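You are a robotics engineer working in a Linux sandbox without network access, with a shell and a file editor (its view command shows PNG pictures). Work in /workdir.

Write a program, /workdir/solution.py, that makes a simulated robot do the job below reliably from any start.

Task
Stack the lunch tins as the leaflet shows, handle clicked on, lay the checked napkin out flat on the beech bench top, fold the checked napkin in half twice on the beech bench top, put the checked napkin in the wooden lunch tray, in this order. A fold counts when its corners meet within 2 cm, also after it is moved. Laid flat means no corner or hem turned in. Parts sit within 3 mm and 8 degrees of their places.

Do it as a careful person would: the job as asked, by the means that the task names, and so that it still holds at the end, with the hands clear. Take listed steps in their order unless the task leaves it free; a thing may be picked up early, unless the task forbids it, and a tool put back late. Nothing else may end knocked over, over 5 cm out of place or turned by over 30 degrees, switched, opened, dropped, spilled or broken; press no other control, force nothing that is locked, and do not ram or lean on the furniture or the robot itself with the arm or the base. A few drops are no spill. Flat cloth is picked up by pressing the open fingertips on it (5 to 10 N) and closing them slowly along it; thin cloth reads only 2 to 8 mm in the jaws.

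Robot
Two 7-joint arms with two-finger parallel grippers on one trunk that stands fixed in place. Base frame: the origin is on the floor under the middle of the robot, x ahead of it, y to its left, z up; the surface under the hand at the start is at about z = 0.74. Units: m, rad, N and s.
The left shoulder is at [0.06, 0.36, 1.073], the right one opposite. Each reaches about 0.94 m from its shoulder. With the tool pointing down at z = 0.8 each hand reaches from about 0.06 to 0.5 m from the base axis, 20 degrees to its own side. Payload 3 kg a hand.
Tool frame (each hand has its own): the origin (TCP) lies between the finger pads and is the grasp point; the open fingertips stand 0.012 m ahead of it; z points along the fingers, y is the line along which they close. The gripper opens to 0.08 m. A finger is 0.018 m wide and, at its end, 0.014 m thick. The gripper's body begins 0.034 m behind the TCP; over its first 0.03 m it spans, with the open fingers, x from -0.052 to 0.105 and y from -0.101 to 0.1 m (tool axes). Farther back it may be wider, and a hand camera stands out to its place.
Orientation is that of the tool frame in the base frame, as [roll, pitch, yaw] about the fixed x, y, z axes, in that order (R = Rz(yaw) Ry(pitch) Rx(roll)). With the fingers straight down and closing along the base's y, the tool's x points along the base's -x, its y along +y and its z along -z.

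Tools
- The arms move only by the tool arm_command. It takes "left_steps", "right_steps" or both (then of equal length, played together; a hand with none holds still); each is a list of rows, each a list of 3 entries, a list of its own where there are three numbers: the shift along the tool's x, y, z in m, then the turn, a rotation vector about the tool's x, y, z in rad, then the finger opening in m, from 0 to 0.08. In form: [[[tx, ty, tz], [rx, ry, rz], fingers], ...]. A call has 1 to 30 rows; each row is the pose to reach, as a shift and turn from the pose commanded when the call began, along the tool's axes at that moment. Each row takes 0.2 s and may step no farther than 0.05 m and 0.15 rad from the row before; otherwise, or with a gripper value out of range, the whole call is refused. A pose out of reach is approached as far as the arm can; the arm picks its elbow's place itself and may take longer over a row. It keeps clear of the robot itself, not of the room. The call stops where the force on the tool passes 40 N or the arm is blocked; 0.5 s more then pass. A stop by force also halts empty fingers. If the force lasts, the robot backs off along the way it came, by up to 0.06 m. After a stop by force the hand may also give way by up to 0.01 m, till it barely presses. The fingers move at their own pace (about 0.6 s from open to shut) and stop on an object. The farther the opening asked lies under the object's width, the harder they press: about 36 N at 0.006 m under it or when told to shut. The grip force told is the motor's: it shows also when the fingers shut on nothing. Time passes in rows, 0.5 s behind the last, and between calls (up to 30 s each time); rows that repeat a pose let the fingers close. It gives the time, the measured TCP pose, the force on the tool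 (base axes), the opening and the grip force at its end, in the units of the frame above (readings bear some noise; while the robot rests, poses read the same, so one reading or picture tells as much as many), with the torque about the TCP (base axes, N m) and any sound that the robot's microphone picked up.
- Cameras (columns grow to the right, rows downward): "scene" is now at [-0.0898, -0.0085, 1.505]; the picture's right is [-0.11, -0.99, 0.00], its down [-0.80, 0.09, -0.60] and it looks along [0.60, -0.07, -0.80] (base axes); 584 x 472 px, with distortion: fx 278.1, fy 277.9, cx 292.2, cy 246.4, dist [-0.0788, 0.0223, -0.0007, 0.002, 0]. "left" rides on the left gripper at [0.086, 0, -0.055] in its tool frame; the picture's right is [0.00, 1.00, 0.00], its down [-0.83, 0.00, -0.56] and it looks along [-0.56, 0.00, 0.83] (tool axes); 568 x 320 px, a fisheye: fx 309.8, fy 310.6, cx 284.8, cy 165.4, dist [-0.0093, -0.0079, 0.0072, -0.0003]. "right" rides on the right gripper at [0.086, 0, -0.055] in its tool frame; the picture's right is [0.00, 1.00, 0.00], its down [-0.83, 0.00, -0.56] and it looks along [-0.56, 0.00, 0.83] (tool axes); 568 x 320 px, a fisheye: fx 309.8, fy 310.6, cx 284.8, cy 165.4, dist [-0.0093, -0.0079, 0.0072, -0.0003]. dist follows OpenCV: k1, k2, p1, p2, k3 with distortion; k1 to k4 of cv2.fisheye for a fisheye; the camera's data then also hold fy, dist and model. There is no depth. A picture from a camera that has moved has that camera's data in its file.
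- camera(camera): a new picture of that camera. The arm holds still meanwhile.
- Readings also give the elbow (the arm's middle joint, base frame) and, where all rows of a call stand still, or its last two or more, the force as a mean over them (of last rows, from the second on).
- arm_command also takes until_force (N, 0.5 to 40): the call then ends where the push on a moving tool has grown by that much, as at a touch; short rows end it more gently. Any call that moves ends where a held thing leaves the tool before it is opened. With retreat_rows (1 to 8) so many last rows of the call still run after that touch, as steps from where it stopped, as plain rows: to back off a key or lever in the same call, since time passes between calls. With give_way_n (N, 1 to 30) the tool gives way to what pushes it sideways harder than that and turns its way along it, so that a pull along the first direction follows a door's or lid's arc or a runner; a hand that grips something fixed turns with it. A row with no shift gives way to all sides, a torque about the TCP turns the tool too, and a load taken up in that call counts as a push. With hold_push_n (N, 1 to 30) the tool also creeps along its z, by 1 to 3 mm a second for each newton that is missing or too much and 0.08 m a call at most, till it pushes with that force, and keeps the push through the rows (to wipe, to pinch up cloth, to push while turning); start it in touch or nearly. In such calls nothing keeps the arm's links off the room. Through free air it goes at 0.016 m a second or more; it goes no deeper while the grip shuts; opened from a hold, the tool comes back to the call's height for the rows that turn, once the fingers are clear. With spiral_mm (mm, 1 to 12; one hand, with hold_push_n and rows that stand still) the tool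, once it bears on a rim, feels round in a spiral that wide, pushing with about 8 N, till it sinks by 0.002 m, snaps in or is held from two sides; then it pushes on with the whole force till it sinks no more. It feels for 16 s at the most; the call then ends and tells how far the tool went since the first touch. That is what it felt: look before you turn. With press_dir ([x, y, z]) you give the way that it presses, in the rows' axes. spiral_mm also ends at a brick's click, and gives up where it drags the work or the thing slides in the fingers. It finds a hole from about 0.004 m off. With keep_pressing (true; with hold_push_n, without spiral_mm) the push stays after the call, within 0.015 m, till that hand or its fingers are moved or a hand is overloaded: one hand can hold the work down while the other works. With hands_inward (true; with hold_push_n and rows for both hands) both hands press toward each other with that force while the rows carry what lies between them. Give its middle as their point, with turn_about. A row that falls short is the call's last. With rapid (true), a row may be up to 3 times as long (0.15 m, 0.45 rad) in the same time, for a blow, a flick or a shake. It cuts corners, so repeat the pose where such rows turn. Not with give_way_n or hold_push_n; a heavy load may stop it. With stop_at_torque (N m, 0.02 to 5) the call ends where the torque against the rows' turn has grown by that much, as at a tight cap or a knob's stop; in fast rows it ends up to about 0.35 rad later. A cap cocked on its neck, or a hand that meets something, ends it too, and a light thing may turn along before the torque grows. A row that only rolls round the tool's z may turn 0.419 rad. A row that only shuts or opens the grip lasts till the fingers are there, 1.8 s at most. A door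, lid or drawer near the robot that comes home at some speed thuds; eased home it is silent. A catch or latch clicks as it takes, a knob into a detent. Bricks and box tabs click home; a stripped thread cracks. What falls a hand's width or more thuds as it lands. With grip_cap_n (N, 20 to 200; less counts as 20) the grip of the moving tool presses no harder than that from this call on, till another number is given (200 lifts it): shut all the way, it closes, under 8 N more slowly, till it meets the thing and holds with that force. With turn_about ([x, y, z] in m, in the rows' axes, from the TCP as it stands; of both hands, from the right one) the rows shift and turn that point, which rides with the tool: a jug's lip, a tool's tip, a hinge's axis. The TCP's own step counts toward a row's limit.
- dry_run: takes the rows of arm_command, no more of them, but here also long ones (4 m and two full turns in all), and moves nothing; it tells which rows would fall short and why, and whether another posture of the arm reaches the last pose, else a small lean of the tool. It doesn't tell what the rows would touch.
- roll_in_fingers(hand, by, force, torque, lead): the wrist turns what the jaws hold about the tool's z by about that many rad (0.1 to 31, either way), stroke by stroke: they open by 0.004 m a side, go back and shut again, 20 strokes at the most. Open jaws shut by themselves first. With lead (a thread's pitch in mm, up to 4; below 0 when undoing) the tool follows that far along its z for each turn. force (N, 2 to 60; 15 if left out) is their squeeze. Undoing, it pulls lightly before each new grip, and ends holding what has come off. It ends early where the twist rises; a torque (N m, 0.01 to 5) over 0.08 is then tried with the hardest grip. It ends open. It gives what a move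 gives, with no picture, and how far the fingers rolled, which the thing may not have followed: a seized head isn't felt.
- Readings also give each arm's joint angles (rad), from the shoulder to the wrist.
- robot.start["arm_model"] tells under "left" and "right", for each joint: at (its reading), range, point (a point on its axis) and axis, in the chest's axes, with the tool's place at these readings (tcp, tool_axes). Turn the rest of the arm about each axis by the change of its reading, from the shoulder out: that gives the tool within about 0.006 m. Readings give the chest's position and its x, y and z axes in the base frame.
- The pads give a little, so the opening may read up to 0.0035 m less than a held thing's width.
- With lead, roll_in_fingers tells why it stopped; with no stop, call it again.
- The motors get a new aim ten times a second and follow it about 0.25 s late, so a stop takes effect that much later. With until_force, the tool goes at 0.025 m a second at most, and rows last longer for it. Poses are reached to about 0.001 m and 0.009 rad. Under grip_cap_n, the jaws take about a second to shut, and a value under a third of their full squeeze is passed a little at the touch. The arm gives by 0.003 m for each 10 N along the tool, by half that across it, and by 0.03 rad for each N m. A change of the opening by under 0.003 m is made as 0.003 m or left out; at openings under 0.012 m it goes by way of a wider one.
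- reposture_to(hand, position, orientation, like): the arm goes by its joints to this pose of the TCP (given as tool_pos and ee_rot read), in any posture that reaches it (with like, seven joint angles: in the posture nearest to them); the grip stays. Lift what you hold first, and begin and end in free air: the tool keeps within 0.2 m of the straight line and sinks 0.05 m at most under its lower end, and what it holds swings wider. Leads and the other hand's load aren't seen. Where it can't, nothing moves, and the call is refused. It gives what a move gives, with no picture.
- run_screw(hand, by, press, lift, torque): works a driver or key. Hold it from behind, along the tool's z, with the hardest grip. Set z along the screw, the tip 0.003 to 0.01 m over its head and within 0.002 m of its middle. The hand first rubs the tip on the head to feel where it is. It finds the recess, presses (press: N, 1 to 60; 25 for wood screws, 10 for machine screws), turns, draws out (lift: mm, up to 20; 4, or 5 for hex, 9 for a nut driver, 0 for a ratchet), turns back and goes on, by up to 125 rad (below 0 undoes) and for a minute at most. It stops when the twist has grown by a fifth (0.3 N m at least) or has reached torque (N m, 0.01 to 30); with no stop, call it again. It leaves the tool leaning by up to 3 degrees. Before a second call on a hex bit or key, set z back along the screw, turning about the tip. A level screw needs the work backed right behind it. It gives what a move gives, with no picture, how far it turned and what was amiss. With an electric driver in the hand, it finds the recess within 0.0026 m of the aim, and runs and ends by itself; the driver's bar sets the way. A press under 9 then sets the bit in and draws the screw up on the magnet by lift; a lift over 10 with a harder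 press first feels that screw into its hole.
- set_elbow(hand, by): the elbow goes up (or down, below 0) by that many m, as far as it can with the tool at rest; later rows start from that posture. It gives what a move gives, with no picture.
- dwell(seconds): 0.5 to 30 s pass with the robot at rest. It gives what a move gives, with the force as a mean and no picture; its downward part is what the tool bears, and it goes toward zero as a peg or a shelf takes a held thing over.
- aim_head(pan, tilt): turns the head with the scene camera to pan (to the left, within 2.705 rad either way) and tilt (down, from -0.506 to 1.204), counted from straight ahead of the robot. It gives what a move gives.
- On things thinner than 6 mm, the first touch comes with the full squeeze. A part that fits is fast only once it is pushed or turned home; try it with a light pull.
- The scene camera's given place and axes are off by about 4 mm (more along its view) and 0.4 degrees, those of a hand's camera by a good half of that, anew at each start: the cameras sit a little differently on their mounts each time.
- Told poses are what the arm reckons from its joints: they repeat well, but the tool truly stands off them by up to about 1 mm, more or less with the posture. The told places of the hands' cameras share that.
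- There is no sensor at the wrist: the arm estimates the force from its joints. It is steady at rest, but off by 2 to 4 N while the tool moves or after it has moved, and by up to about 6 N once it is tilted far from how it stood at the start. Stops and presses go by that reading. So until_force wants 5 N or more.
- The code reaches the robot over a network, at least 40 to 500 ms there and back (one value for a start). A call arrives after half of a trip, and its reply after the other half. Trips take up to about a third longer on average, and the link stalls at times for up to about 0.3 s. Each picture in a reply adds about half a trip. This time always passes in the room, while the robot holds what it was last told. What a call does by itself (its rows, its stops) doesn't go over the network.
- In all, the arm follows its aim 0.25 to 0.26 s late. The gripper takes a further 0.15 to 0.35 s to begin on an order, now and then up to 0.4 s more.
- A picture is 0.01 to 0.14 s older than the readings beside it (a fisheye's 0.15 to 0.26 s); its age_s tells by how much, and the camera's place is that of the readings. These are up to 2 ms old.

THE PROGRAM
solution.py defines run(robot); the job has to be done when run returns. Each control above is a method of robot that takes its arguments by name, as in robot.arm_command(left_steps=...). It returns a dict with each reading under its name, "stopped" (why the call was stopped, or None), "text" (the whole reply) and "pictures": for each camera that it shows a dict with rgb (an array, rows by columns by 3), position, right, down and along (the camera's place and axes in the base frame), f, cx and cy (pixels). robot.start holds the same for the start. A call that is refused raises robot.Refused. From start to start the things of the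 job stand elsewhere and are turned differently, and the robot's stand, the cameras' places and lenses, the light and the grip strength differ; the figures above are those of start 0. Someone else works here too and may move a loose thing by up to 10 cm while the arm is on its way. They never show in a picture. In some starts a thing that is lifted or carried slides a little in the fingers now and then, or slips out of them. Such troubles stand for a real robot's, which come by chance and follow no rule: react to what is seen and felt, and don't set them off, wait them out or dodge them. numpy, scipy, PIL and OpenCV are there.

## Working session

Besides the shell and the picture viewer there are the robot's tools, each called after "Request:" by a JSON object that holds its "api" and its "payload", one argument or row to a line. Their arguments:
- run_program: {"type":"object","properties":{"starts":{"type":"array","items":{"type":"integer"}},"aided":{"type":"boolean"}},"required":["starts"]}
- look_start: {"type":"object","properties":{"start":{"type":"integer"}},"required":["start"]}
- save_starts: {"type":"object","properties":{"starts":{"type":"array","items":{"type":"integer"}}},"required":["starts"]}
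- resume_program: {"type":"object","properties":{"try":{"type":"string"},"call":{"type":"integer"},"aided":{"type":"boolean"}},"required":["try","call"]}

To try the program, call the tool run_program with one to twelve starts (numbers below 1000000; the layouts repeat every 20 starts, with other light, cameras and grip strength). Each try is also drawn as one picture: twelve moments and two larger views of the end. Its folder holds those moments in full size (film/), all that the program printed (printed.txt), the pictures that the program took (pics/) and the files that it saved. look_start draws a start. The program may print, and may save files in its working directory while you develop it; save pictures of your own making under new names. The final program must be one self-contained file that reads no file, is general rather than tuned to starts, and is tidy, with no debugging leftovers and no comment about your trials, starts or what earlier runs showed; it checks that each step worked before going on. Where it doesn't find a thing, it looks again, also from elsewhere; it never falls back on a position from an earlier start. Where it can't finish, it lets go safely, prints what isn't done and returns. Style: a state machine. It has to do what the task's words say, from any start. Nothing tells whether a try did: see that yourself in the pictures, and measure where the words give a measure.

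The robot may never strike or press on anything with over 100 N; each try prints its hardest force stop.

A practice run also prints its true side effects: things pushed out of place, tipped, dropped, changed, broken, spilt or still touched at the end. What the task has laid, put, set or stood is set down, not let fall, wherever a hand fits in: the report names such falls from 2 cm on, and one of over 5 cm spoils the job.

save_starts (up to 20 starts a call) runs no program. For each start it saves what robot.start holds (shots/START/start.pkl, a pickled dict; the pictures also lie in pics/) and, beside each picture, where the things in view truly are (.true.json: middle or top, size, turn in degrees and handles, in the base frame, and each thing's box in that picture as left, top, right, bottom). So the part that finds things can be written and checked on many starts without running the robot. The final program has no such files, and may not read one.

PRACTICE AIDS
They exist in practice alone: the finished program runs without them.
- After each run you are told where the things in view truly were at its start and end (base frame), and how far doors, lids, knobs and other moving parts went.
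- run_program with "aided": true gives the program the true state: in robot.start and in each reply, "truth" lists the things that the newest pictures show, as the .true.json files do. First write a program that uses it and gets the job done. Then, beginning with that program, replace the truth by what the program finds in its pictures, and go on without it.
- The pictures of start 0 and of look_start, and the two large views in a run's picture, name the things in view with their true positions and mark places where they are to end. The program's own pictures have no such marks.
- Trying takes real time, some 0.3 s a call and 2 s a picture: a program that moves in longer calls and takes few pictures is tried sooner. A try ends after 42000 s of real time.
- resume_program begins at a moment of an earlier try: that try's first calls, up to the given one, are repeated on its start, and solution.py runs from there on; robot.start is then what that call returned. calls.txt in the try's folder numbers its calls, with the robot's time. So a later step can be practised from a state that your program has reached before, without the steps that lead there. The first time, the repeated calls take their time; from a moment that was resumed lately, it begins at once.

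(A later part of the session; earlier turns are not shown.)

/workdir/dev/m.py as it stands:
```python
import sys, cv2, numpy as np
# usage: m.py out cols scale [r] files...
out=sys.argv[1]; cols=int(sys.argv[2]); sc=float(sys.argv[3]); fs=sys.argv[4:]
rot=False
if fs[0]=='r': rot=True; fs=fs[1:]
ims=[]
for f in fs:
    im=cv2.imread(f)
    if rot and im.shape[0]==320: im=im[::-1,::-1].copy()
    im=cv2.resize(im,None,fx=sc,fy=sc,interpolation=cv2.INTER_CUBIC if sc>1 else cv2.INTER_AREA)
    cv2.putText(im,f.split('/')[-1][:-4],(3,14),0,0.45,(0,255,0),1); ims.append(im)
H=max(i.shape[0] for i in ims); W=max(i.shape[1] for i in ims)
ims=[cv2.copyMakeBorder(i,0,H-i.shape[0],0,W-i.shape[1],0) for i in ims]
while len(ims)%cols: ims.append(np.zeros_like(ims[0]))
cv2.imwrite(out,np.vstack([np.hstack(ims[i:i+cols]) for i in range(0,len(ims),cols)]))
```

Request:
{"api": "run_program", "payload": {
  "starts": [0,7,8,13,14,18],
  "aided": true
}}

```text
start 0: the program crashed; ended at 62 s after 35 calls; force stops 0; side effects: lunch napkin is still touched; picture: runs/007_start0/film.png
truly, at the start (base frame, m): green lunch carrier middle [0.414, 0.235, 0.831], turned -83.0 degrees; yellow enamel tin middle [0.37, 0.395, 0.774], turned -83.0 degrees; red enamel tin middle [0.499, 0.41, 0.774], turned -83.0 degrees; white enamel lid middle [0.543, 0.25, 0.767], turned -83.0 degrees; wooden carrier handle middle [0.596, 0.414, 0.76], turned -83.0 degrees; checked napkin middle [0.49, -0.081, 0.77], its own corners [[0.524, -0.099, 0.741], [0.477, -0.206, 0.741], [0.551, -0.085, 0.786], [0.416, 0.056, 0.768]], 20% lying open; beech bench top top [0.63, -0.08, 0.74], turned -90.0 degrees; lunch tray top [0.397, -0.402, 0.745], turned -100.0 degrees; brown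 prep board middle [0.474, 0.325, 0.746], turned -83.0 degrees; lunch tins leaflet middle [0.859, 0.248, 0.873], turned -88.0 degrees; oblong dish middle [0.66, -0.51, 0.75], turned -90.0 degrees; olive soap middle [0.74, -0.51, 0.754], turned -90.0 degrees; wooden lunch tray middle [0.397, -0.402, 0.755], turned -100.0 degrees
truly, at the end (base frame, m): green lunch carrier middle [0.414, 0.235, 0.831], turned -83.0 degrees; yellow enamel tin middle [0.37, 0.395, 0.774], turned -83.0 degrees; red enamel tin middle [0.499, 0.41, 0.774], turned -83.0 degrees; white enamel lid middle [0.543, 0.25, 0.767], turned -83.0 degrees; wooden carrier handle middle [0.596, 0.414, 0.76], turned -83.0 degrees; checked napkin middle [0.466, -0.18, 0.782], its own corners [[0.449, -0.148, 0.757], [0.435, -0.345, 0.881], [0.417, -0.125, 0.743], [0.487, 0.022, 0.748]], 32% lying open; beech bench top top [0.63, -0.08, 0.74], turned -90.0 degrees; lunch tray top [0.397, -0.402, 0.745], turned -100.0 degrees; wooden lunch tray middle [0.397, -0.402, 0.755], turned -100.0 degrees; oblong dish middle [0.66, -0.51, 0.75], turned -90.0 degrees; brown prep board middle [0.474, 0.325, 0.746], turned -83.0 degrees; olive soap middle [0.74, -0.51, 0.754], turned -90.0 degrees; lunch tins leaflet middle [0.859, 0.248, 0.873], turned -88.0 degrees
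V 0 0.44 -0.05564588376296929 0.40467880911106824
t=5.3 pre [[0.524, -0.099, 0.741], [0.476, -0.207, 0.741], [0.555, -0.086, 0.784], [0.416, 0.056, 0.768]] 0.21 0.817
t=13.4 pinched [[0.525, -0.099, 0.741], [0.481, -0.21, 0.741], [0.55, -0.084, 0.784], [0.415, 0.057, 0.767]] 0.2 0.816
  PINCH 0 0.025 0.04 steps 0 dt 6.7 [0.0] [0.0]
t=15.7 pre [[0.526, -0.099, 0.741], [0.482, -0.209, 0.741], [0.553, -0.084, 0.785], [0.416, 0.057, 0.767]] 0.2 0.813
t=23.4 pinched [[0.528, -0.098, 0.741], [0.483, -0.203, 0.784], [0.55, -0.081, 0.785], [0.415, 0.059, 0.766]] 0.19 0.817
  PINCH 1 0.028 0.04 steps 0 dt 6.3 [0.0019] [0.0019]
t=27.3 hang [[0.435, 0.05, 0.965], [0.436, 0.027, 1.25], [0.431, 0.113, 0.972], [0.483, 0.151, 0.852]] 0.14 1.26
t=30.8 laid [[0.447, -0.151, 0.758], [0.435, -0.345, 0.881], [0.419, -0.123, 0.742], [0.48, 0.017, 0.754]] 0.33 0.891
t=32.7 tip [[0.447, -0.151, 0.758], [0.435, -0.345, 0.881], [0.418, -0.123, 0.742], [0.48, 0.017, 0.754]] 0.33 0.892
t=35.4 pre [[0.447, -0.151, 0.758], [0.435, -0.345, 0.881], [0.418, -0.123, 0.742], [0.481, 0.02, 0.745]] 0.33 0.891
t=42.2 pinched [[0.448, -0.149, 0.758], [0.435, -0.345, 0.881], [0.418, -0.124, 0.742], [0.489, 0.021, 0.745]] 0.32 0.891
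  PINCH 0 0.025 0.04 steps 0 dt 5.4 [0.0] [0.0]
t=52.1 pinched [[0.448, -0.149, 0.758], [0.435, -0.345, 0.881], [0.418, -0.124, 0.742], [0.489, 0.022, 0.745]] 0.32 0.891
  PINCH 1 0.028 0.04 steps 0 dt 6.1 [0.0] [0.0]
t=62.0 pinched [[0.449, -0.148, 0.757], [0.435, -0.345, 0.881], [0.417, -0.125, 0.743], [0.487, 0.022, 0.748]] 0.32 0.892
  PINCH 2 0.033 0.04 steps 0 dt 6.1 [0.0] [0.0]
no pinch

start 7: the program ran to its end; ended at 133 s after 71 calls; force stops 1, the hardest at 70 N; side effects: none; picture: runs/007_start7/film.png
truly, at the start (base frame, m): green lunch carrier middle [0.422, 0.166, 0.831], turned -94.0 degrees; yellow enamel tin middle [0.407, 0.331, 0.774], turned -94.0 degrees; red enamel tin middle [0.537, 0.323, 0.774], turned -94.0 degrees; white enamel lid middle [0.551, 0.158, 0.767], turned -94.0 degrees; wooden carrier handle middle [0.648, 0.299, 0.76], turned -94.0 degrees; checked napkin middle [0.54, -0.131, 0.77], its own corners [[0.574, -0.149, 0.741], [0.527, -0.256, 0.741], [0.601, -0.135, 0.786], [0.466, 0.006, 0.768]], 20% lying open; beech bench top top [0.68, -0.13, 0.74], turned -90.0 degrees; lunch tray top [0.44, -0.491, 0.745], turned -82.0 degrees; brown prep board middle [0.497, 0.243, 0.746], turned -94.0 degrees; lunch tins leaflet middle [0.949, 0.153, 0.873], turned -92.0 degrees; wooden lunch tray middle [0.44, -0.491, 0.755], turned -82.0 degrees; oblong dish middle [0.71, -0.56, 0.75], turned -90.0 degrees
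truly, at the end (base frame, m): green lunch carrier middle [0.435, 0.164, 0.831], turned -73.0 degrees; yellow enamel tin middle [0.407, 0.331, 0.774], turned -94.0 degrees; red enamel tin middle [0.537, 0.323, 0.774], turned -94.0 degrees; white enamel lid middle [0.551, 0.158, 0.767], turned -94.0 degrees; wooden carrier handle middle [0.648, 0.299, 0.76], turned -94.0 degrees; checked napkin middle [0.572, -0.078, 0.748], its own corners [[0.613, 0.033, 0.741], [0.658, -0.139, 0.742], [0.532, -0.021, 0.742], [0.57, 0.015, 0.752]], 26% lying open; beech bench top top [0.68, -0.13, 0.74], turned -90.0 degrees; lunch tray top [0.44, -0.491, 0.745], turned -82.0 degrees; brown prep board middle [0.497, 0.243, 0.746], turned -94.0 degrees
[0.483, -0.431, 0.879], [0.506, -0.197, 0.741], [0.405, -0.097, 0.756]] 0.32 0.891
  PINCH 0 0.025 0.03 few 0 dt 7.6 [0.0077] [0.0]
t=59.4 pinched [[0.549, -0.275, 0.741], [0.483, -0.431, 0.879], [0.508, -0.195, 0.741], [0.412, -0.103, 0.787]] 0.33 0.891
  PINCH 1 0.028 0.04 steps 0 dt 9.1 [0.0017] [0.0017]
t=62.4 diag [[0.385, -0.15, 0.799], [0.343, -0.367, 1.017], [0.331, -0.138, 0.785], [0.363, 0.087, 1.03]] 0.24 1.034
t=65.4 tri [[0.426, -0.146, 0.741], [0.593, -0.348, 0.777], [0.357, -0.15, 0.741], [0.613, 0.068, 0.788]] 0.51 0.797
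top 2 right
t=70.8 apex [[0.426, -0.146, 0.741], [0.612, -0.359, 0.741], [0.357, -0.15, 0.741], [0.613, 0.068, 0.789]] 0.54 0.789
t=78.4 pinched [[0.426, -0.146, 0.742], [0.608, -0.36, 0.741], [0.359, -0.15, 0.781], [0.612, 0.068, 0.789]] 0.5 0.789
  PINCH 0 0.025 0.03 few 0 dt 2.7 [0.0019] [0.0019]
t=82.6 edge [[0.614, -0.008, 0.741], [0.686, -0.307, 0.755], [0.657, -0.307, 1.076], [0.663, 0.043, 1.071]] 0.14 1.076
t=86.4 down [[0.604, 0.032, 0.741], [0.684, -0.307, 0.741], [0.337, -0.309, 0.755], [0.336, 0.04, 0.755]] 0.89 0.761
t=92.9 flat [[0.604, 0.033, 0.741], [0.685, -0.307, 0.741], [0.335, -0.31, 0.747], [0.326, 0.036, 0.755]] 0.92 0.761
  short left 0.0 stopped in row 2 (left hand): the force on the tool passed its limit at 70 N (the readings are from after the stop); the commanded pose is now the measured one
  short right 0.0 stopped in row 2 (left hand): the force on the tool passed its limit at 70 N (the readings are from after the stop); the commanded pose is now the measured one
t=104.5 pinched [[0.603, 0.035, 0.741], [0.67, -0.308, 0.741], [0.352, -0.306, 0.768], [0.343, 0.034, 0.776]] 0.9 0.785
  PINCH 0 0.025 0.03 few 0 dt 3.1 [0.0019, 0.0022] [0.0019, 0.0022]
t=108.8 fold1held [[0.612, 0.039, 0.741], [0.668, -0.308, 0.741], [0.668, -0.303, 0.744], [0.587, 0.032, 0.751]] 0.44 0.76
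t=114.7 fold1 [[0.613, 0.038, 0.741], [0.668, -0.307, 0.741], [0.653, -0.303, 0.747], [0.575, 0.018, 0.764]] 0.44 0.765
t=123.8 pinched [[0.612, 0.034, 0.741], [0.667, -0.313, 0.741], [0.644, -0.311, 0.755], [0.568, 0.012, 0.759]] 0.44 0.78
  PINCH 0 0.025 0.03 few 0 dt 3.0 [0.0058] [0.0019]
  stop stopped in row 16 (right hand): the arm was blocked; the commanded pose is now the measured one
t=128.0 fold2held [[0.613, 0.033, 0.741], [0.657, -0.139, 0.743], [0.532, -0.022, 0.742], [0.57, 0.015, 0.75]] 0.26 0.782
t=132.2 fold2 [[0.613, 0.033, 0.741], [0.658, -0.139, 0.742], [0.532, -0.021, 0.742], [0.57, 0.015, 0.752]] 0.26 0.781

start 8: the program crashed; ended at 44 s after 19 calls; force stops 0; side effects: lunch napkin is still touched; picture: runs/007_start8/film.png
truly, at the start (base frame, m): green lunch carrier middle [0.478, 0.193, 0.831], turned -96.0 degrees; yellow enamel tin middle [0.47, 0.358, 0.774], turned -96.0 degrees; red enamel tin middle [0.599, 0.345, 0.774], turned -96.0 degrees; white enamel lid middle [0.608, 0.18, 0.767], turned -96.0 degrees; wooden carrier handle middle [0.695, 0.328, 0.76], turned -96.0 degrees; checked napkin middle [0.59, -0.131, 0.77], its own corners [[0.624, -0.149, 0.741], [0.577, -0.256, 0.741], [0.651, -0.135, 0.786], [0.516, 0.006, 0.768]], 20% lying open; beech bench top top [0.73, -0.13, 0.74], turned -90.0 degrees; lunch tray top [0.497, -0.469, 0.745], turned -92.0 degrees; brown prep board middle [0.556, 0.267, 0.746], turned -96.0 degrees; wooden lunch tray middle [0.497, -0.469, 0.755], turned -92.0 degrees; oblong dish middle [0.76, -0.56, 0.75], turned -90.0 degrees
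truly, at the end (base frame, m): green lunch carrier middle [0.478, 0.193, 0.831], turned -96.0 degrees; yellow enamel tin middle [0.47, 0.358, 0.774], turned -96.0 degrees; red enamel tin middle [0.599, 0.345, 0.774], turned -96.0 degrees; white enamel lid middle [0.608, 0.18, 0.767], turned -96.0 degrees; wooden carrier handle middle [0.695, 0.328, 0.76], turned -96.0 degrees; checked napkin middle [0.593, -0.123, 0.769], its own corners [[0.634, -0.139, 0.747], [0.626, -0.224, 0.752], [0.636, -0.113, 0.796], [0.509, 0.014, 0.76]], 18% lying open; beech bench top top [0.73, -0.13, 0.74], turned -90.0 degrees; lunch tray top [0.497, -0.469, 0.745], turned -92.0 degrees; wooden lunch tray middle [0.497, -0.469, 0.755], turned -92.0 degrees; brown prep board middle [0.556, 0.267, 0.746], turned -96.0 degrees; oblong dish middle [0.76, -0.56, 0.75], turned -90.0 degrees; olive soap middle [0.84, -0.56, 0.754], turned -90.0 degrees; wooden urn handle middle [0.5, -0.207, 0.357], turned -90.0 degrees; wooden urn handle middle [0.5, -0.132, 0.357], turned -90.0 degrees
V 2 0.54 -0.12436660926757834 0.4310371037716601
t=6.4 pre [[0.624, -0.149, 0.741], [0.577, -0.256, 0.741], [0.655, -0.136, 0.784], [0.516, 0.006, 0.768]] 0.21 0.817
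t=15.8 pinched [[0.625, -0.149, 0.741], [0.58, -0.259, 0.741], [0.65, -0.135, 0.784], [0.516, 0.007, 0.767]] 0.2 0.815
  PINCH 0 0.025 0.04 cap 0 dt 7.7 [0.0003] [0.0]
t=19.5 pre [[0.625, -0.149, 0.741], [0.58, -0.259, 0.741], [0.653, -0.136, 0.785], [0.516, 0.007, 0.767]] 0.2 0.813
t=30.8 pinched [[0.627, -0.148, 0.741], [0.603, -0.237, 0.741], [0.65, -0.134, 0.784], [0.515, 0.008, 0.766]] 0.19 0.814
  PINCH 1 0.028 0.04 steps 0 dt 9.6 [0.002] [0.002]
t=34.4 pre [[0.631, -0.143, 0.741], [0.619, -0.24, 0.741], [0.655, -0.113, 0.782], [0.51, 0.013, 0.761]] 0.2 0.808
t=43.1 pinched [[0.634, -0.139, 0.747], [0.626, -0.224, 0.752], [0.636, -0.113, 0.796], [0.509, 0.014, 0.76]] 0.18 0.816
  PINCH 2 0.033 0.04 steps 0 dt 6.9 [0.002] [0.002]
no pinch

start 13: the program crashed; ended at 130 s after 70 calls; force stops 7, the hardest at 87 N; side effects: lunch napkin is still touched; picture: runs/007_start13/film.png
truly, at the start (base frame, m): green lunch carrier middle [0.367, 0.26, 0.831], turned -93.0 degrees; yellow enamel tin middle [0.352, 0.425, 0.774], turned -93.0 degrees; red enamel tin middle [0.481, 0.418, 0.774], turned -93.0 degrees; white enamel lid middle [0.497, 0.253, 0.767], turned -93.0 degrees; wooden carrier handle middle [0.578, 0.406, 0.76], turned -93.0 degrees; checked napkin middle [0.49, -0.081, 0.77], its own corners [[0.524, -0.099, 0.741], [0.477, -0.206, 0.741], [0.551, -0.085, 0.786], [0.416, 0.056, 0.768]], 20% lying open; beech bench top top [0.63, -0.08, 0.74], turned -90.0 degrees; lunch tray top [0.4, -0.443, 0.745], turned -86.0 degrees; brown prep board middle [0.442, 0.338, 0.746], turned -93.0 degrees; lunch tins leaflet middle [0.807, 0.283, 0.873], turned -93.0 degrees; wooden lunch tray middle [0.4, -0.443, 0.755],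 turned -86.0 degrees
truly, at the end (base frame, m): green lunch carrier middle [0.369, 0.263, 0.831], turned -91.0 degrees; yellow enamel tin middle [0.352, 0.425, 0.774], turned -93.0 degrees; red enamel tin middle [0.481, 0.418, 0.774], turned -93.0 degrees; white enamel lid middle [0.497, 0.253, 0.767], turned -93.0 degrees; checked napkin middle [0.434, -0.053, 0.743], its own corners [[0.588, 0.135, 0.75], [0.617, -0.208, 0.741], [0.282, -0.238, 0.782], [0.236, 0.1, 0.741]], 92% lying open; beech bench top top [0.63, -0.08, 0.74], turned -90.0 degrees; wooden lunch tray middle [0.4, -0.443, 0.755], turned -86.0 degrees; brown prep board middle [0.442, 0.338, 0.746], turned -93.0 degrees
 hand): the force on the tool passed its limit at 40 N (the readings are from after the stop); the commanded pose is now the measured one
t=58.8 pinched [[0.486, -0.204, 0.742], [0.445, -0.362, 0.852], [0.419, -0.158, 0.741], [0.354, -0.007, 0.749]] 0.33 0.877
  PINCH 1 0.028 0.04 steps 0 dt 3.6 [0.0038] [0.0]
t=76.0 pinched [[0.486, -0.203, 0.741], [0.445, -0.362, 0.852], [0.419, -0.158, 0.741], [0.358, -0.02, 0.786]] 0.32 0.877
  PINCH 2 0.033 0.04 steps 0 dt 13.4 [0.0019] [0.0019]
t=78.8 diag [[0.334, -0.06, 0.818], [0.3, -0.297, 1.003], [0.228, -0.079, 0.799], [0.299, 0.156, 1.033]] 0.29 1.033
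t=81.5 tri [[0.43, -0.062, 0.741], [0.558, -0.279, 0.755], [0.309, -0.079, 0.741], [0.55, 0.138, 0.793]] 0.54 0.793
top 2 right
t=86.7 apex [[0.43, -0.062, 0.741], [0.549, -0.283, 0.741], [0.31, -0.079, 0.741], [0.55, 0.138, 0.793]] 0.55 0.793
  short right 0.0 stopped in row 2 (right hand): the force on the tool passed its limit at 87 N (the readings are from after the stop); the commanded pose is now the measured one
t=95.9 pinched [[0.418, -0.056, 0.741], [0.545, -0.284, 0.741], [0.311, -0.079, 0.776], [0.55, 0.138, 0.793]] 0.52 0.793
  PINCH 0 0.022 0.03 steps 1 dt 5.0 [0.0019] [0.0019]
t=99.9 edge [[0.617, 0.115, 0.769], [0.67, -0.216, 0.756], [0.607, -0.239, 1.072], [0.607, 0.096, 1.083]] 0.12 1.083
t=103.4 down [[0.596, 0.132, 0.75], [0.608, -0.212, 0.744], [0.286, -0.24, 0.751], [0.288, 0.096, 0.762]] 0.86 0.762
  short left 0.347 None
  short right 0.351 None
t=108.2 flat [[0.593, 0.134, 0.75], [0.609, -0.211, 0.743], [0.283, -0.239, 0.745], [0.249, 0.101, 0.745]] 0.93 0.759
  short left 0.0 stopped in row 3 (right hand): the force on the tool passed its limit at 54 N (the readings are from after the stop); the commanded pose is now the measured one
  short right 0.0 stopped in row 3 (right hand): the force on the tool passed its limit at 54 N (the readings are from after the stop); the commanded pose is now the measured one
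t=117.6 pinched [[0.589, 0.134, 0.75], [0.617, -0.208, 0.741], [0.282, -0.238, 0.782], [0.239, 0.102, 0.741]] 0.93 0.782
  PINCH 0 0.022 0.03 steps 1 dt 3.9 [0.0058, 0.0022] [0.0, 0.0019]
t=123.9 pinched [[0.589, 0.134, 0.75], [0.617, -0.208, 0.741], [0.282, -0.238, 0.782], [0.238, 0.101, 0.741]] 0.93 0.782
  PINCH 1 0.028 0.04 steps 0 dt 2.0 [0.0264] [0.0]
t=129.7 pinched [[0.588, 0.135, 0.75], [0.617, -0.208, 0.741], [0.282, -0.238, 0.782], [0.236, 0.1, 0.741]] 0.92 0.782
  PINCH 2 0.033 0.04 steps 0 dt 1.3 [0.0341] [0.0]
no pinch

start 14: the program crashed; ended at 144 s after 65 calls; force stops 6, the hardest at 61 N; side effects: lunch napkin is still touched; picture: runs/007_start14/film.png
truly, at the start (base frame, m): green lunch carrier middle [0.425, 0.258, 0.831], turned -90.0 degrees; yellow enamel tin middle [0.4, 0.422, 0.774], turned -90.0 degrees; red enamel tin middle [0.53, 0.422, 0.774], turned -90.0 degrees; white enamel lid middle [0.555, 0.258, 0.767], turned -90.0 degrees; wooden carrier handle middle [0.654, 0.326, 0.76], turned 104.0 degrees; checked napkin middle [0.54, -0.031, 0.77], its own corners [[0.574, -0.049, 0.741], [0.527, -0.156, 0.741], [0.601, -0.035, 0.786], [0.466, 0.106, 0.768]], 20% lying open; beech bench top top [0.68, -0.03, 0.74], turned -90.0 degrees; lunch tray top [0.459, -0.387, 0.745], turned -98.0 degrees; brown prep board middle [0.495, 0.34, 0.746], turned -90.0 degrees; wooden lunch tray middle [0.459, -0.387, 0.755], turned -98.0 degrees; lunch tins leaflet middle [0.899, 0.214, 0.873], turned -87.0 degrees; oblong dish middle [0.71, -0.46, 0.75], turned -90.0 degrees; olive soap middle [0.79, -0.46, 0.754], turned -90.0 degrees
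truly, at the end (base frame, m): green lunch carrier middle [0.421, 0.262, 0.831], turned -93.0 degrees; yellow enamel tin middle [0.4, 0.422, 0.774], turned -90.0 degrees; red enamel tin middle [0.53, 0.422, 0.774], turned -90.0 degrees; wooden carrier handle middle [0.654, 0.326, 0.76], turned 104.0 degrees; checked napkin middle [0.469, -0.03, 0.744], its own corners [[0.642, 0.146, 0.741], [0.649, -0.203, 0.742], [0.337, -0.197, 0.741], [0.322, 0.125, 0.792]], 90% lying open; beech bench top top [0.68, -0.03, 0.74], turned -90.0 degrees; lunch tray top [0.459, -0.387, 0.745], turned -98.0 degrees; wooden lunch tray middle [0.459, -0.387, 0.755], turned -98.0 degrees; brown prep board middle [0.495, 0.34, 0.746], turned -90.0 degrees
04 fast 0 dt 3.3 [0.0] [0.0]
  short left 0.0 stopped in row 2 (left hand): the force on the tool passed its limit at 48 N (the readings are from after the stop); the commanded pose is now the measured one
t=67.6 pinched [[0.452, -0.082, 0.743], [0.483, -0.325, 0.878], [0.522, -0.159, 0.741], [0.487, 0.098, 0.777]] 0.32 0.878
  PINCH 1 0.028 0.04 steps 0 dt 9.9 [0.0031] [0.002]
t=71.5 diag [[0.652, -0.028, 0.775], [0.623, -0.263, 1.028], [0.628, -0.01, 0.783], [0.629, 0.196, 1.023]] 0.21 1.028
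  stop stopped in row 9 (left hand): the force on the tool passed its limit at 46 N (the readings are from after the stop); the commanded pose is now the measured one
t=75.0 tri [[0.624, -0.04, 0.741], [0.431, -0.263, 0.818], [0.602, -0.01, 0.741], [0.438, 0.196, 0.815]] 0.37 0.819
top 0 left
t=81.8 apex [[0.624, -0.038, 0.741], [0.431, -0.263, 0.819], [0.602, -0.009, 0.741], [0.44, 0.169, 0.741]] 0.44 0.819
t=91.4 pinched [[0.624, -0.038, 0.778], [0.431, -0.263, 0.819], [0.604, -0.025, 0.741], [0.45, 0.165, 0.741]] 0.42 0.819
  PINCH 0 0.03 0.04 fast 0 dt 3.6 [0.002] [0.002]
t=96.3 edge [[0.331, 0.142, 1.075], [0.326, -0.202, 1.082], [0.355, -0.16, 0.741], [0.305, 0.168, 0.768]] 0.12 1.082
t=100.9 down [[0.65, 0.141, 0.753], [0.647, -0.202, 0.76], [0.364, -0.209, 0.741], [0.302, 0.135, 0.747]] 0.87 0.76
t=110.4 flat [[0.655, 0.134, 0.742], [0.657, -0.21, 0.744], [0.364, -0.209, 0.741], [0.302, 0.135, 0.747]] 0.92 0.758
  short left 0.0 stopped in row 2 (left hand): the force on the tool passed its limit at 44 N (the readings are from after the stop); the commanded pose is now the measured one
  short right 0.0 stopped in row 2 (left hand): the force on the tool passed its limit at 44 N (the readings are from after the stop); the commanded pose is now the measured one
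t=124.2 pinched [[0.642, 0.147, 0.741], [0.651, -0.203, 0.742], [0.346, -0.199, 0.741], [0.322, 0.125, 0.792]] 0.89 0.792
  PINCH 0 0.03 0.04 fast 0 dt 1.9 [0.0148, 0.0] [0.0025, 0.0]
t=131.8 pinched [[0.642, 0.146, 0.741], [0.649, -0.204, 0.742], [0.338, -0.198, 0.741], [0.322, 0.125, 0.792]] 0.9 0.792
  PINCH 1 0.028 0.04 steps 0 dt 1.8 [0.035] [0.0]
  short right 0.0 stopped in row 2 (right hand): the force on the tool passed its limit at 61 N (the readings are from after the stop); the commanded pose is now the measured one
t=142.8 pinched [[0.642, 0.146, 0.741], [0.649, -0.203, 0.742], [0.337, -0.197, 0.741], [0.322, 0.125, 0.792]] 0.9 0.792
  PINCH 2 0.033 0.04 steps 0 dt 5.1 [0.0] [0.0]
no pinch

start 18: the program ran to its end; ended at 177 s after 86 calls; force stops 3, the hardest at 91 N; side effects: none; picture: runs/007_start18/film.png
truly, at the start (base frame, m): green lunch carrier middle [0.38, 0.133, 0.831], turned -99.0 degrees; yellow enamel tin middle [0.38, 0.299, 0.774], turned -99.0 degrees; red enamel tin middle [0.508, 0.279, 0.774], turned -99.0 degrees; white enamel lid middle [0.508, 0.113, 0.767], turned -99.0 degrees; wooden carrier handle middle [0.603, 0.257, 0.76], turned -99.0 degrees; checked napkin middle [0.49, -0.181, 0.77], its own corners [[0.524, -0.199, 0.741], [0.477, -0.306, 0.741], [0.551, -0.185, 0.786], [0.416, -0.044, 0.768]], 20% lying open; beech bench top top [0.63, -0.18, 0.74], turned -90.0 degrees; lunch tray top [0.387, -0.536, 0.745], turned -95.0 degrees; brown prep board middle [0.461, 0.203, 0.746], turned -99.0 degrees; wooden lunch tray middle [0.387, -0.536, 0.755], turned -95.0 degrees; lunch tins leaflet middle [0.874, 0.17, 0.873], turned -93.0 degrees
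truly, at the end (base frame, m): green lunch carrier middle [0.374, 0.086, 0.831], turned -160.0 degrees; yellow enamel tin middle [0.38, 0.299, 0.774], turned -99.0 degrees; red enamel tin middle [0.508, 0.279, 0.774], turned -99.0 degrees; white enamel lid middle [0.508, 0.113, 0.767], turned -99.0 degrees; wooden carrier handle middle [0.603, 0.257, 0.76], turned -99.0 degrees; checked napkin middle [0.497, -0.232, 0.75], its own corners [[0.635, -0.244, 0.745], [0.562, -0.32, 0.743], [0.598, -0.242, 0.741], [0.553, -0.117, 0.741]], 30% lying open; beech bench top top [0.63, -0.18, 0.74], turned -90.0 degrees; lunch tray top [0.387, -0.536, 0.745], turned -95.0 degrees; brown prep board middle [0.461, 0.203, 0.746], turned -99.0 degrees
0.539, -0.217, 0.741], [0.346, 0.038, 0.742]] 0.41 0.882
  stop stopped in row 6 (right hand): the force on the tool passed its limit at 56 N (the readings are from after the stop); the commanded pose is now the measured one
t=90.1 down [[0.593, -0.228, 0.752], [0.397, -0.481, 0.763], [0.555, -0.241, 0.741], [0.316, -0.034, 0.741]] 0.46 0.788
t=96.2 flat [[0.595, -0.236, 0.746], [0.389, -0.486, 0.746], [0.555, -0.244, 0.741], [0.314, -0.037, 0.741]] 0.5 0.784
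  short left 0.0 stopped in row 2 (right hand): the force on the tool passed its limit at 91 N (the readings are from after the stop); the commanded pose is now the measured one
  short right 0.0 stopped in row 2 (right hand): the force on the tool passed its limit at 91 N (the readings are from after the stop); the commanded pose is now the measured one
t=112.7 pinched [[0.595, -0.236, 0.747], [0.389, -0.485, 0.746], [0.555, -0.244, 0.741], [0.32, -0.044, 0.761]] 0.49 0.783
  PINCH 0 0.02 0.025 steps 0 dt 8.1 [0.0017, 0.0] [0.0015, 0.0]
  short right 0.0 stopped in row 2 (right hand): the force on the tool passed its limit at 90 N (the readings are from after the stop); the commanded pose is now the measured one
t=121.8 pinched [[0.595, -0.238, 0.744], [0.385, -0.478, 0.756], [0.555, -0.244, 0.741], [0.32, -0.044, 0.761]] 0.49 0.789
  PINCH 1 0.028 0.04 steps 0 dt 4.7 [0.002] [0.002]
  stop stopped in row 11 (left hand): the arm was blocked (arm near the other arm); the commanded pose is now the measured one
t=127.3 fold1held [[0.595, -0.238, 0.744], [0.466, -0.334, 0.831], [0.555, -0.244, 0.741], [0.478, -0.159, 0.866]] 0.28 0.882
t=133.2 fold1 [[0.595, -0.238, 0.744], [0.534, -0.323, 0.743], [0.555, -0.244, 0.741], [0.552, -0.173, 0.761]] 0.29 0.796
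t=144.0 pinched [[0.607, -0.239, 0.743], [0.542, -0.322, 0.743], [0.568, -0.244, 0.741], [0.565, -0.167, 0.761]] 0.3 0.793
  PINCH 0 0.02 0.025 steps 0 dt 3.3 [0.0] [0.0]
t=152.5 pinched [[0.622, -0.24, 0.744], [0.553, -0.322, 0.742], [0.584, -0.243, 0.741], [0.587, -0.185, 0.752]] 0.29 0.791
  PINCH 1 0.028 0.04 steps 0 dt 4.3 [0.0] [0.0]
t=166.9 pinched [[0.635, -0.243, 0.745], [0.562, -0.32, 0.742], [0.598, -0.242, 0.741], [0.553, -0.186, 0.77]] 0.29 0.797
  PINCH 2 0.033 0.04 steps 0 dt 10.1 [0.0024] [0.0024]
t=171.1 fold2held [[0.636, -0.244, 0.745], [0.562, -0.32, 0.741], [0.598, -0.242, 0.741], [0.544, -0.123, 0.74]] 0.29 0.789
t=176.8 fold2 [[0.635, -0.244, 0.745], [0.562, -0.32, 0.743], [0.598, -0.242, 0.741], [0.553, -0.117, 0.741]] 0.3 0.789
```

```bash
cd /workdir
for s in 0 7 8 13 14 18; do echo "== $s"; grep -v '^t=' runs/007_start$s/printed.txt | cut -c1-110 | head -22; ls -la --time-style=full-iso runs/007_start$s/printed.txt | awk '{print $7}'; done 2>&1 | grep -v short | head -90; cd runs/007_start7; ls *.png; python3 ../../dev/m.py ../../dev/a.png 4 0.75 r $(ls [0-9]*.png | tail -16)
```

```text
== 0
V 0 0.44 -0.05564588376296929 0.40467880911106824
  PINCH 0 0.025 0.04 steps 0 dt 6.7 [0.0] [0.0]
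  PINCH 1 0.028 0.04 steps 0 dt 6.3 [0.0019] [0.0019]
  PINCH 0 0.025 0.04 steps 0 dt 5.4 [0.0] [0.0]
  PINCH 1 0.028 0.04 steps 0 dt 6.1 [0.0] [0.0]
  PINCH 2 0.033 0.04 steps 0 dt 6.1 [0.0] [0.0]
no pinch
02:38:49.724011922
== 7
V 1 0.49000000000000005 -0.13911917173821783 0.42269577579517176
  PINCH 0 0.025 0.03 few 0 dt 3.4 [0.0] [0.0]
  PINCH 1 0.028 0.04 steps 0 dt 9.0 [0.0022] [0.0022]
  PINCH 0 0.025 0.03 few 0 dt 7.6 [0.0077] [0.0]
  PINCH 1 0.028 0.04 steps 0 dt 9.1 [0.0017] [0.0017]
top 2 right
  PINCH 0 0.025 0.03 few 0 dt 2.7 [0.0019] [0.0019]
  PINCH 0 0.025 0.03 few 0 dt 3.1 [0.0019, 0.0022] [0.0019, 0.0022]
  PINCH 0 0.025 0.03 few 0 dt 3.0 [0.0058] [0.0019]
  stop stopped in row 16 (right hand): the arm was blocked; the commanded pose is now the measured one
02:46:24.025203180
== 8
V 2 0.54 -0.12436660926757834 0.4310371037716601
  PINCH 0 0.025 0.04 cap 0 dt 7.7 [0.0003] [0.0]
  PINCH 1 0.028 0.04 steps 0 dt 9.6 [0.002] [0.002]
  PINCH 2 0.033 0.04 steps 0 dt 6.9 [0.002] [0.002]
no pinch
02:35:38.536437880
== 13
V 3 0.44 -0.07003800783956445 0.4797670585599233
  PINCH 0 0.022 0.03 steps 1 dt 4.8 [0.0] [0.0]
  PINCH 1 0.028 0.04 steps 0 dt 9.7 [0.0022] [0.0022]
  PINCH 0 0.022 0.03 steps 1 dt 3.6 [0.0] [0.0]
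  PINCH 1 0.028 0.04 steps 0 dt 3.6 [0.0038] [0.0]
  PINCH 2 0.033 0.04 steps 0 dt 13.4 [0.0019] [0.0019]
top 2 right
  PINCH 0 0.022 0.03 steps 1 dt 5.0 [0.0019] [0.0019]
  PINCH 0 0.022 0.03 steps 1 dt 3.9 [0.0058, 0.0022] [0.0, 0.0019]
  PINCH 1 0.028 0.04 steps 0 dt 2.0 [0.0264] [0.0]
  PINCH 2 0.033 0.04 steps 0 dt 1.3 [0.0341] [0.0]
no pinch
02:47:20.265546486
== 14
V 4 0.49000000000000005 -0.03323352981790187 0.4264670596358037
  PINCH 0 0.03 0.04 fast 0 dt 6.1 [0.0] [0.0]
  PINCH 1 0.028 0.04 steps 0 dt 10.2 [0.002] [0.0017]
  PINCH 0 0.03 0.04 fast 0 dt 3.3 [0.0] [0.0]
  PINCH 1 0.028 0.04 steps 0 dt 9.9 [0.0031] [0.002]
  stop stopped in row 9 (left hand): the force on the tool passed its limit at 46 N (the readings are from aft
top 0 left
  PINCH 0 0.03 0.04 fast 0 dt 3.6 [0.002] [0.002]
  PINCH 0 0.03 0.04 fast 0 dt 1.9 [0.0148, 0.0] [0.0025, 0.0]
  PINCH 1 0.028 0.04 steps 0 dt 1.8 [0.035] [0.0]
  PINCH 2 0.033 0.04 steps 0 dt 5.1 [0.0] [0.0]
no pinch
02:47:23.881003002
== 18
V 5 0.44 -0.19052879800046527 0.4209382981976126
  PINCH 0 0.02 0.025 steps 0 dt 9.0 [0.0] [0.0]
  PINCH 1 0.028 0.04 steps 0 dt 9.3 [0.0022] [0.0022]
  PINCH 0 0.02 0.025 steps 0 dt 4.4 [0.0] [0.0]
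  PINCH 1 0.028 0.04 steps 0 dt 8.5 [0.0022] [0.0022]
top 0 left
  PINCH 0 0.02 0.025 steps 0 dt 2.9 [0.0019] [0.0019]
  stop stopped in row 6 (right hand): the force on the tool passed its limit at 56 N (the readings are from af
  PINCH 0 0.02 0.025 steps 0 dt 8.1 [0.0017, 0.0] [0.0015, 0.0]
  PINCH 1 0.028 0.04 steps 0 dt 4.7 [0.002] [0.002]
  stop stopped in row 11 (left hand): the arm was blocked (arm near the other arm); the commanded pose is now 
  PINCH 0 0.02 0.025 steps 0 dt 3.3 [0.0] [0.0]
  PINCH 1 0.028 0.04 steps 0 dt 4.3 [0.0] [0.0]
  PINCH 2 0.033 0.04 steps 0 dt 10.1 [0.0024] [0.0024]
02:52:46.441033815
00pre.png
01pinched.png
02pre.png
03pinched.png
04hang.png
05laid.png
06tip.png
07pre.png
08pinched.png
09pinched.png
10diag.png
11tri.png
12apex.png
13pinched.png
14edge.png
15down.png
16flat.png
17pinched.png
18fold1held.png
19fold1.png
20pinched.png
21fold2held.png
22fold2.png
film.png
```

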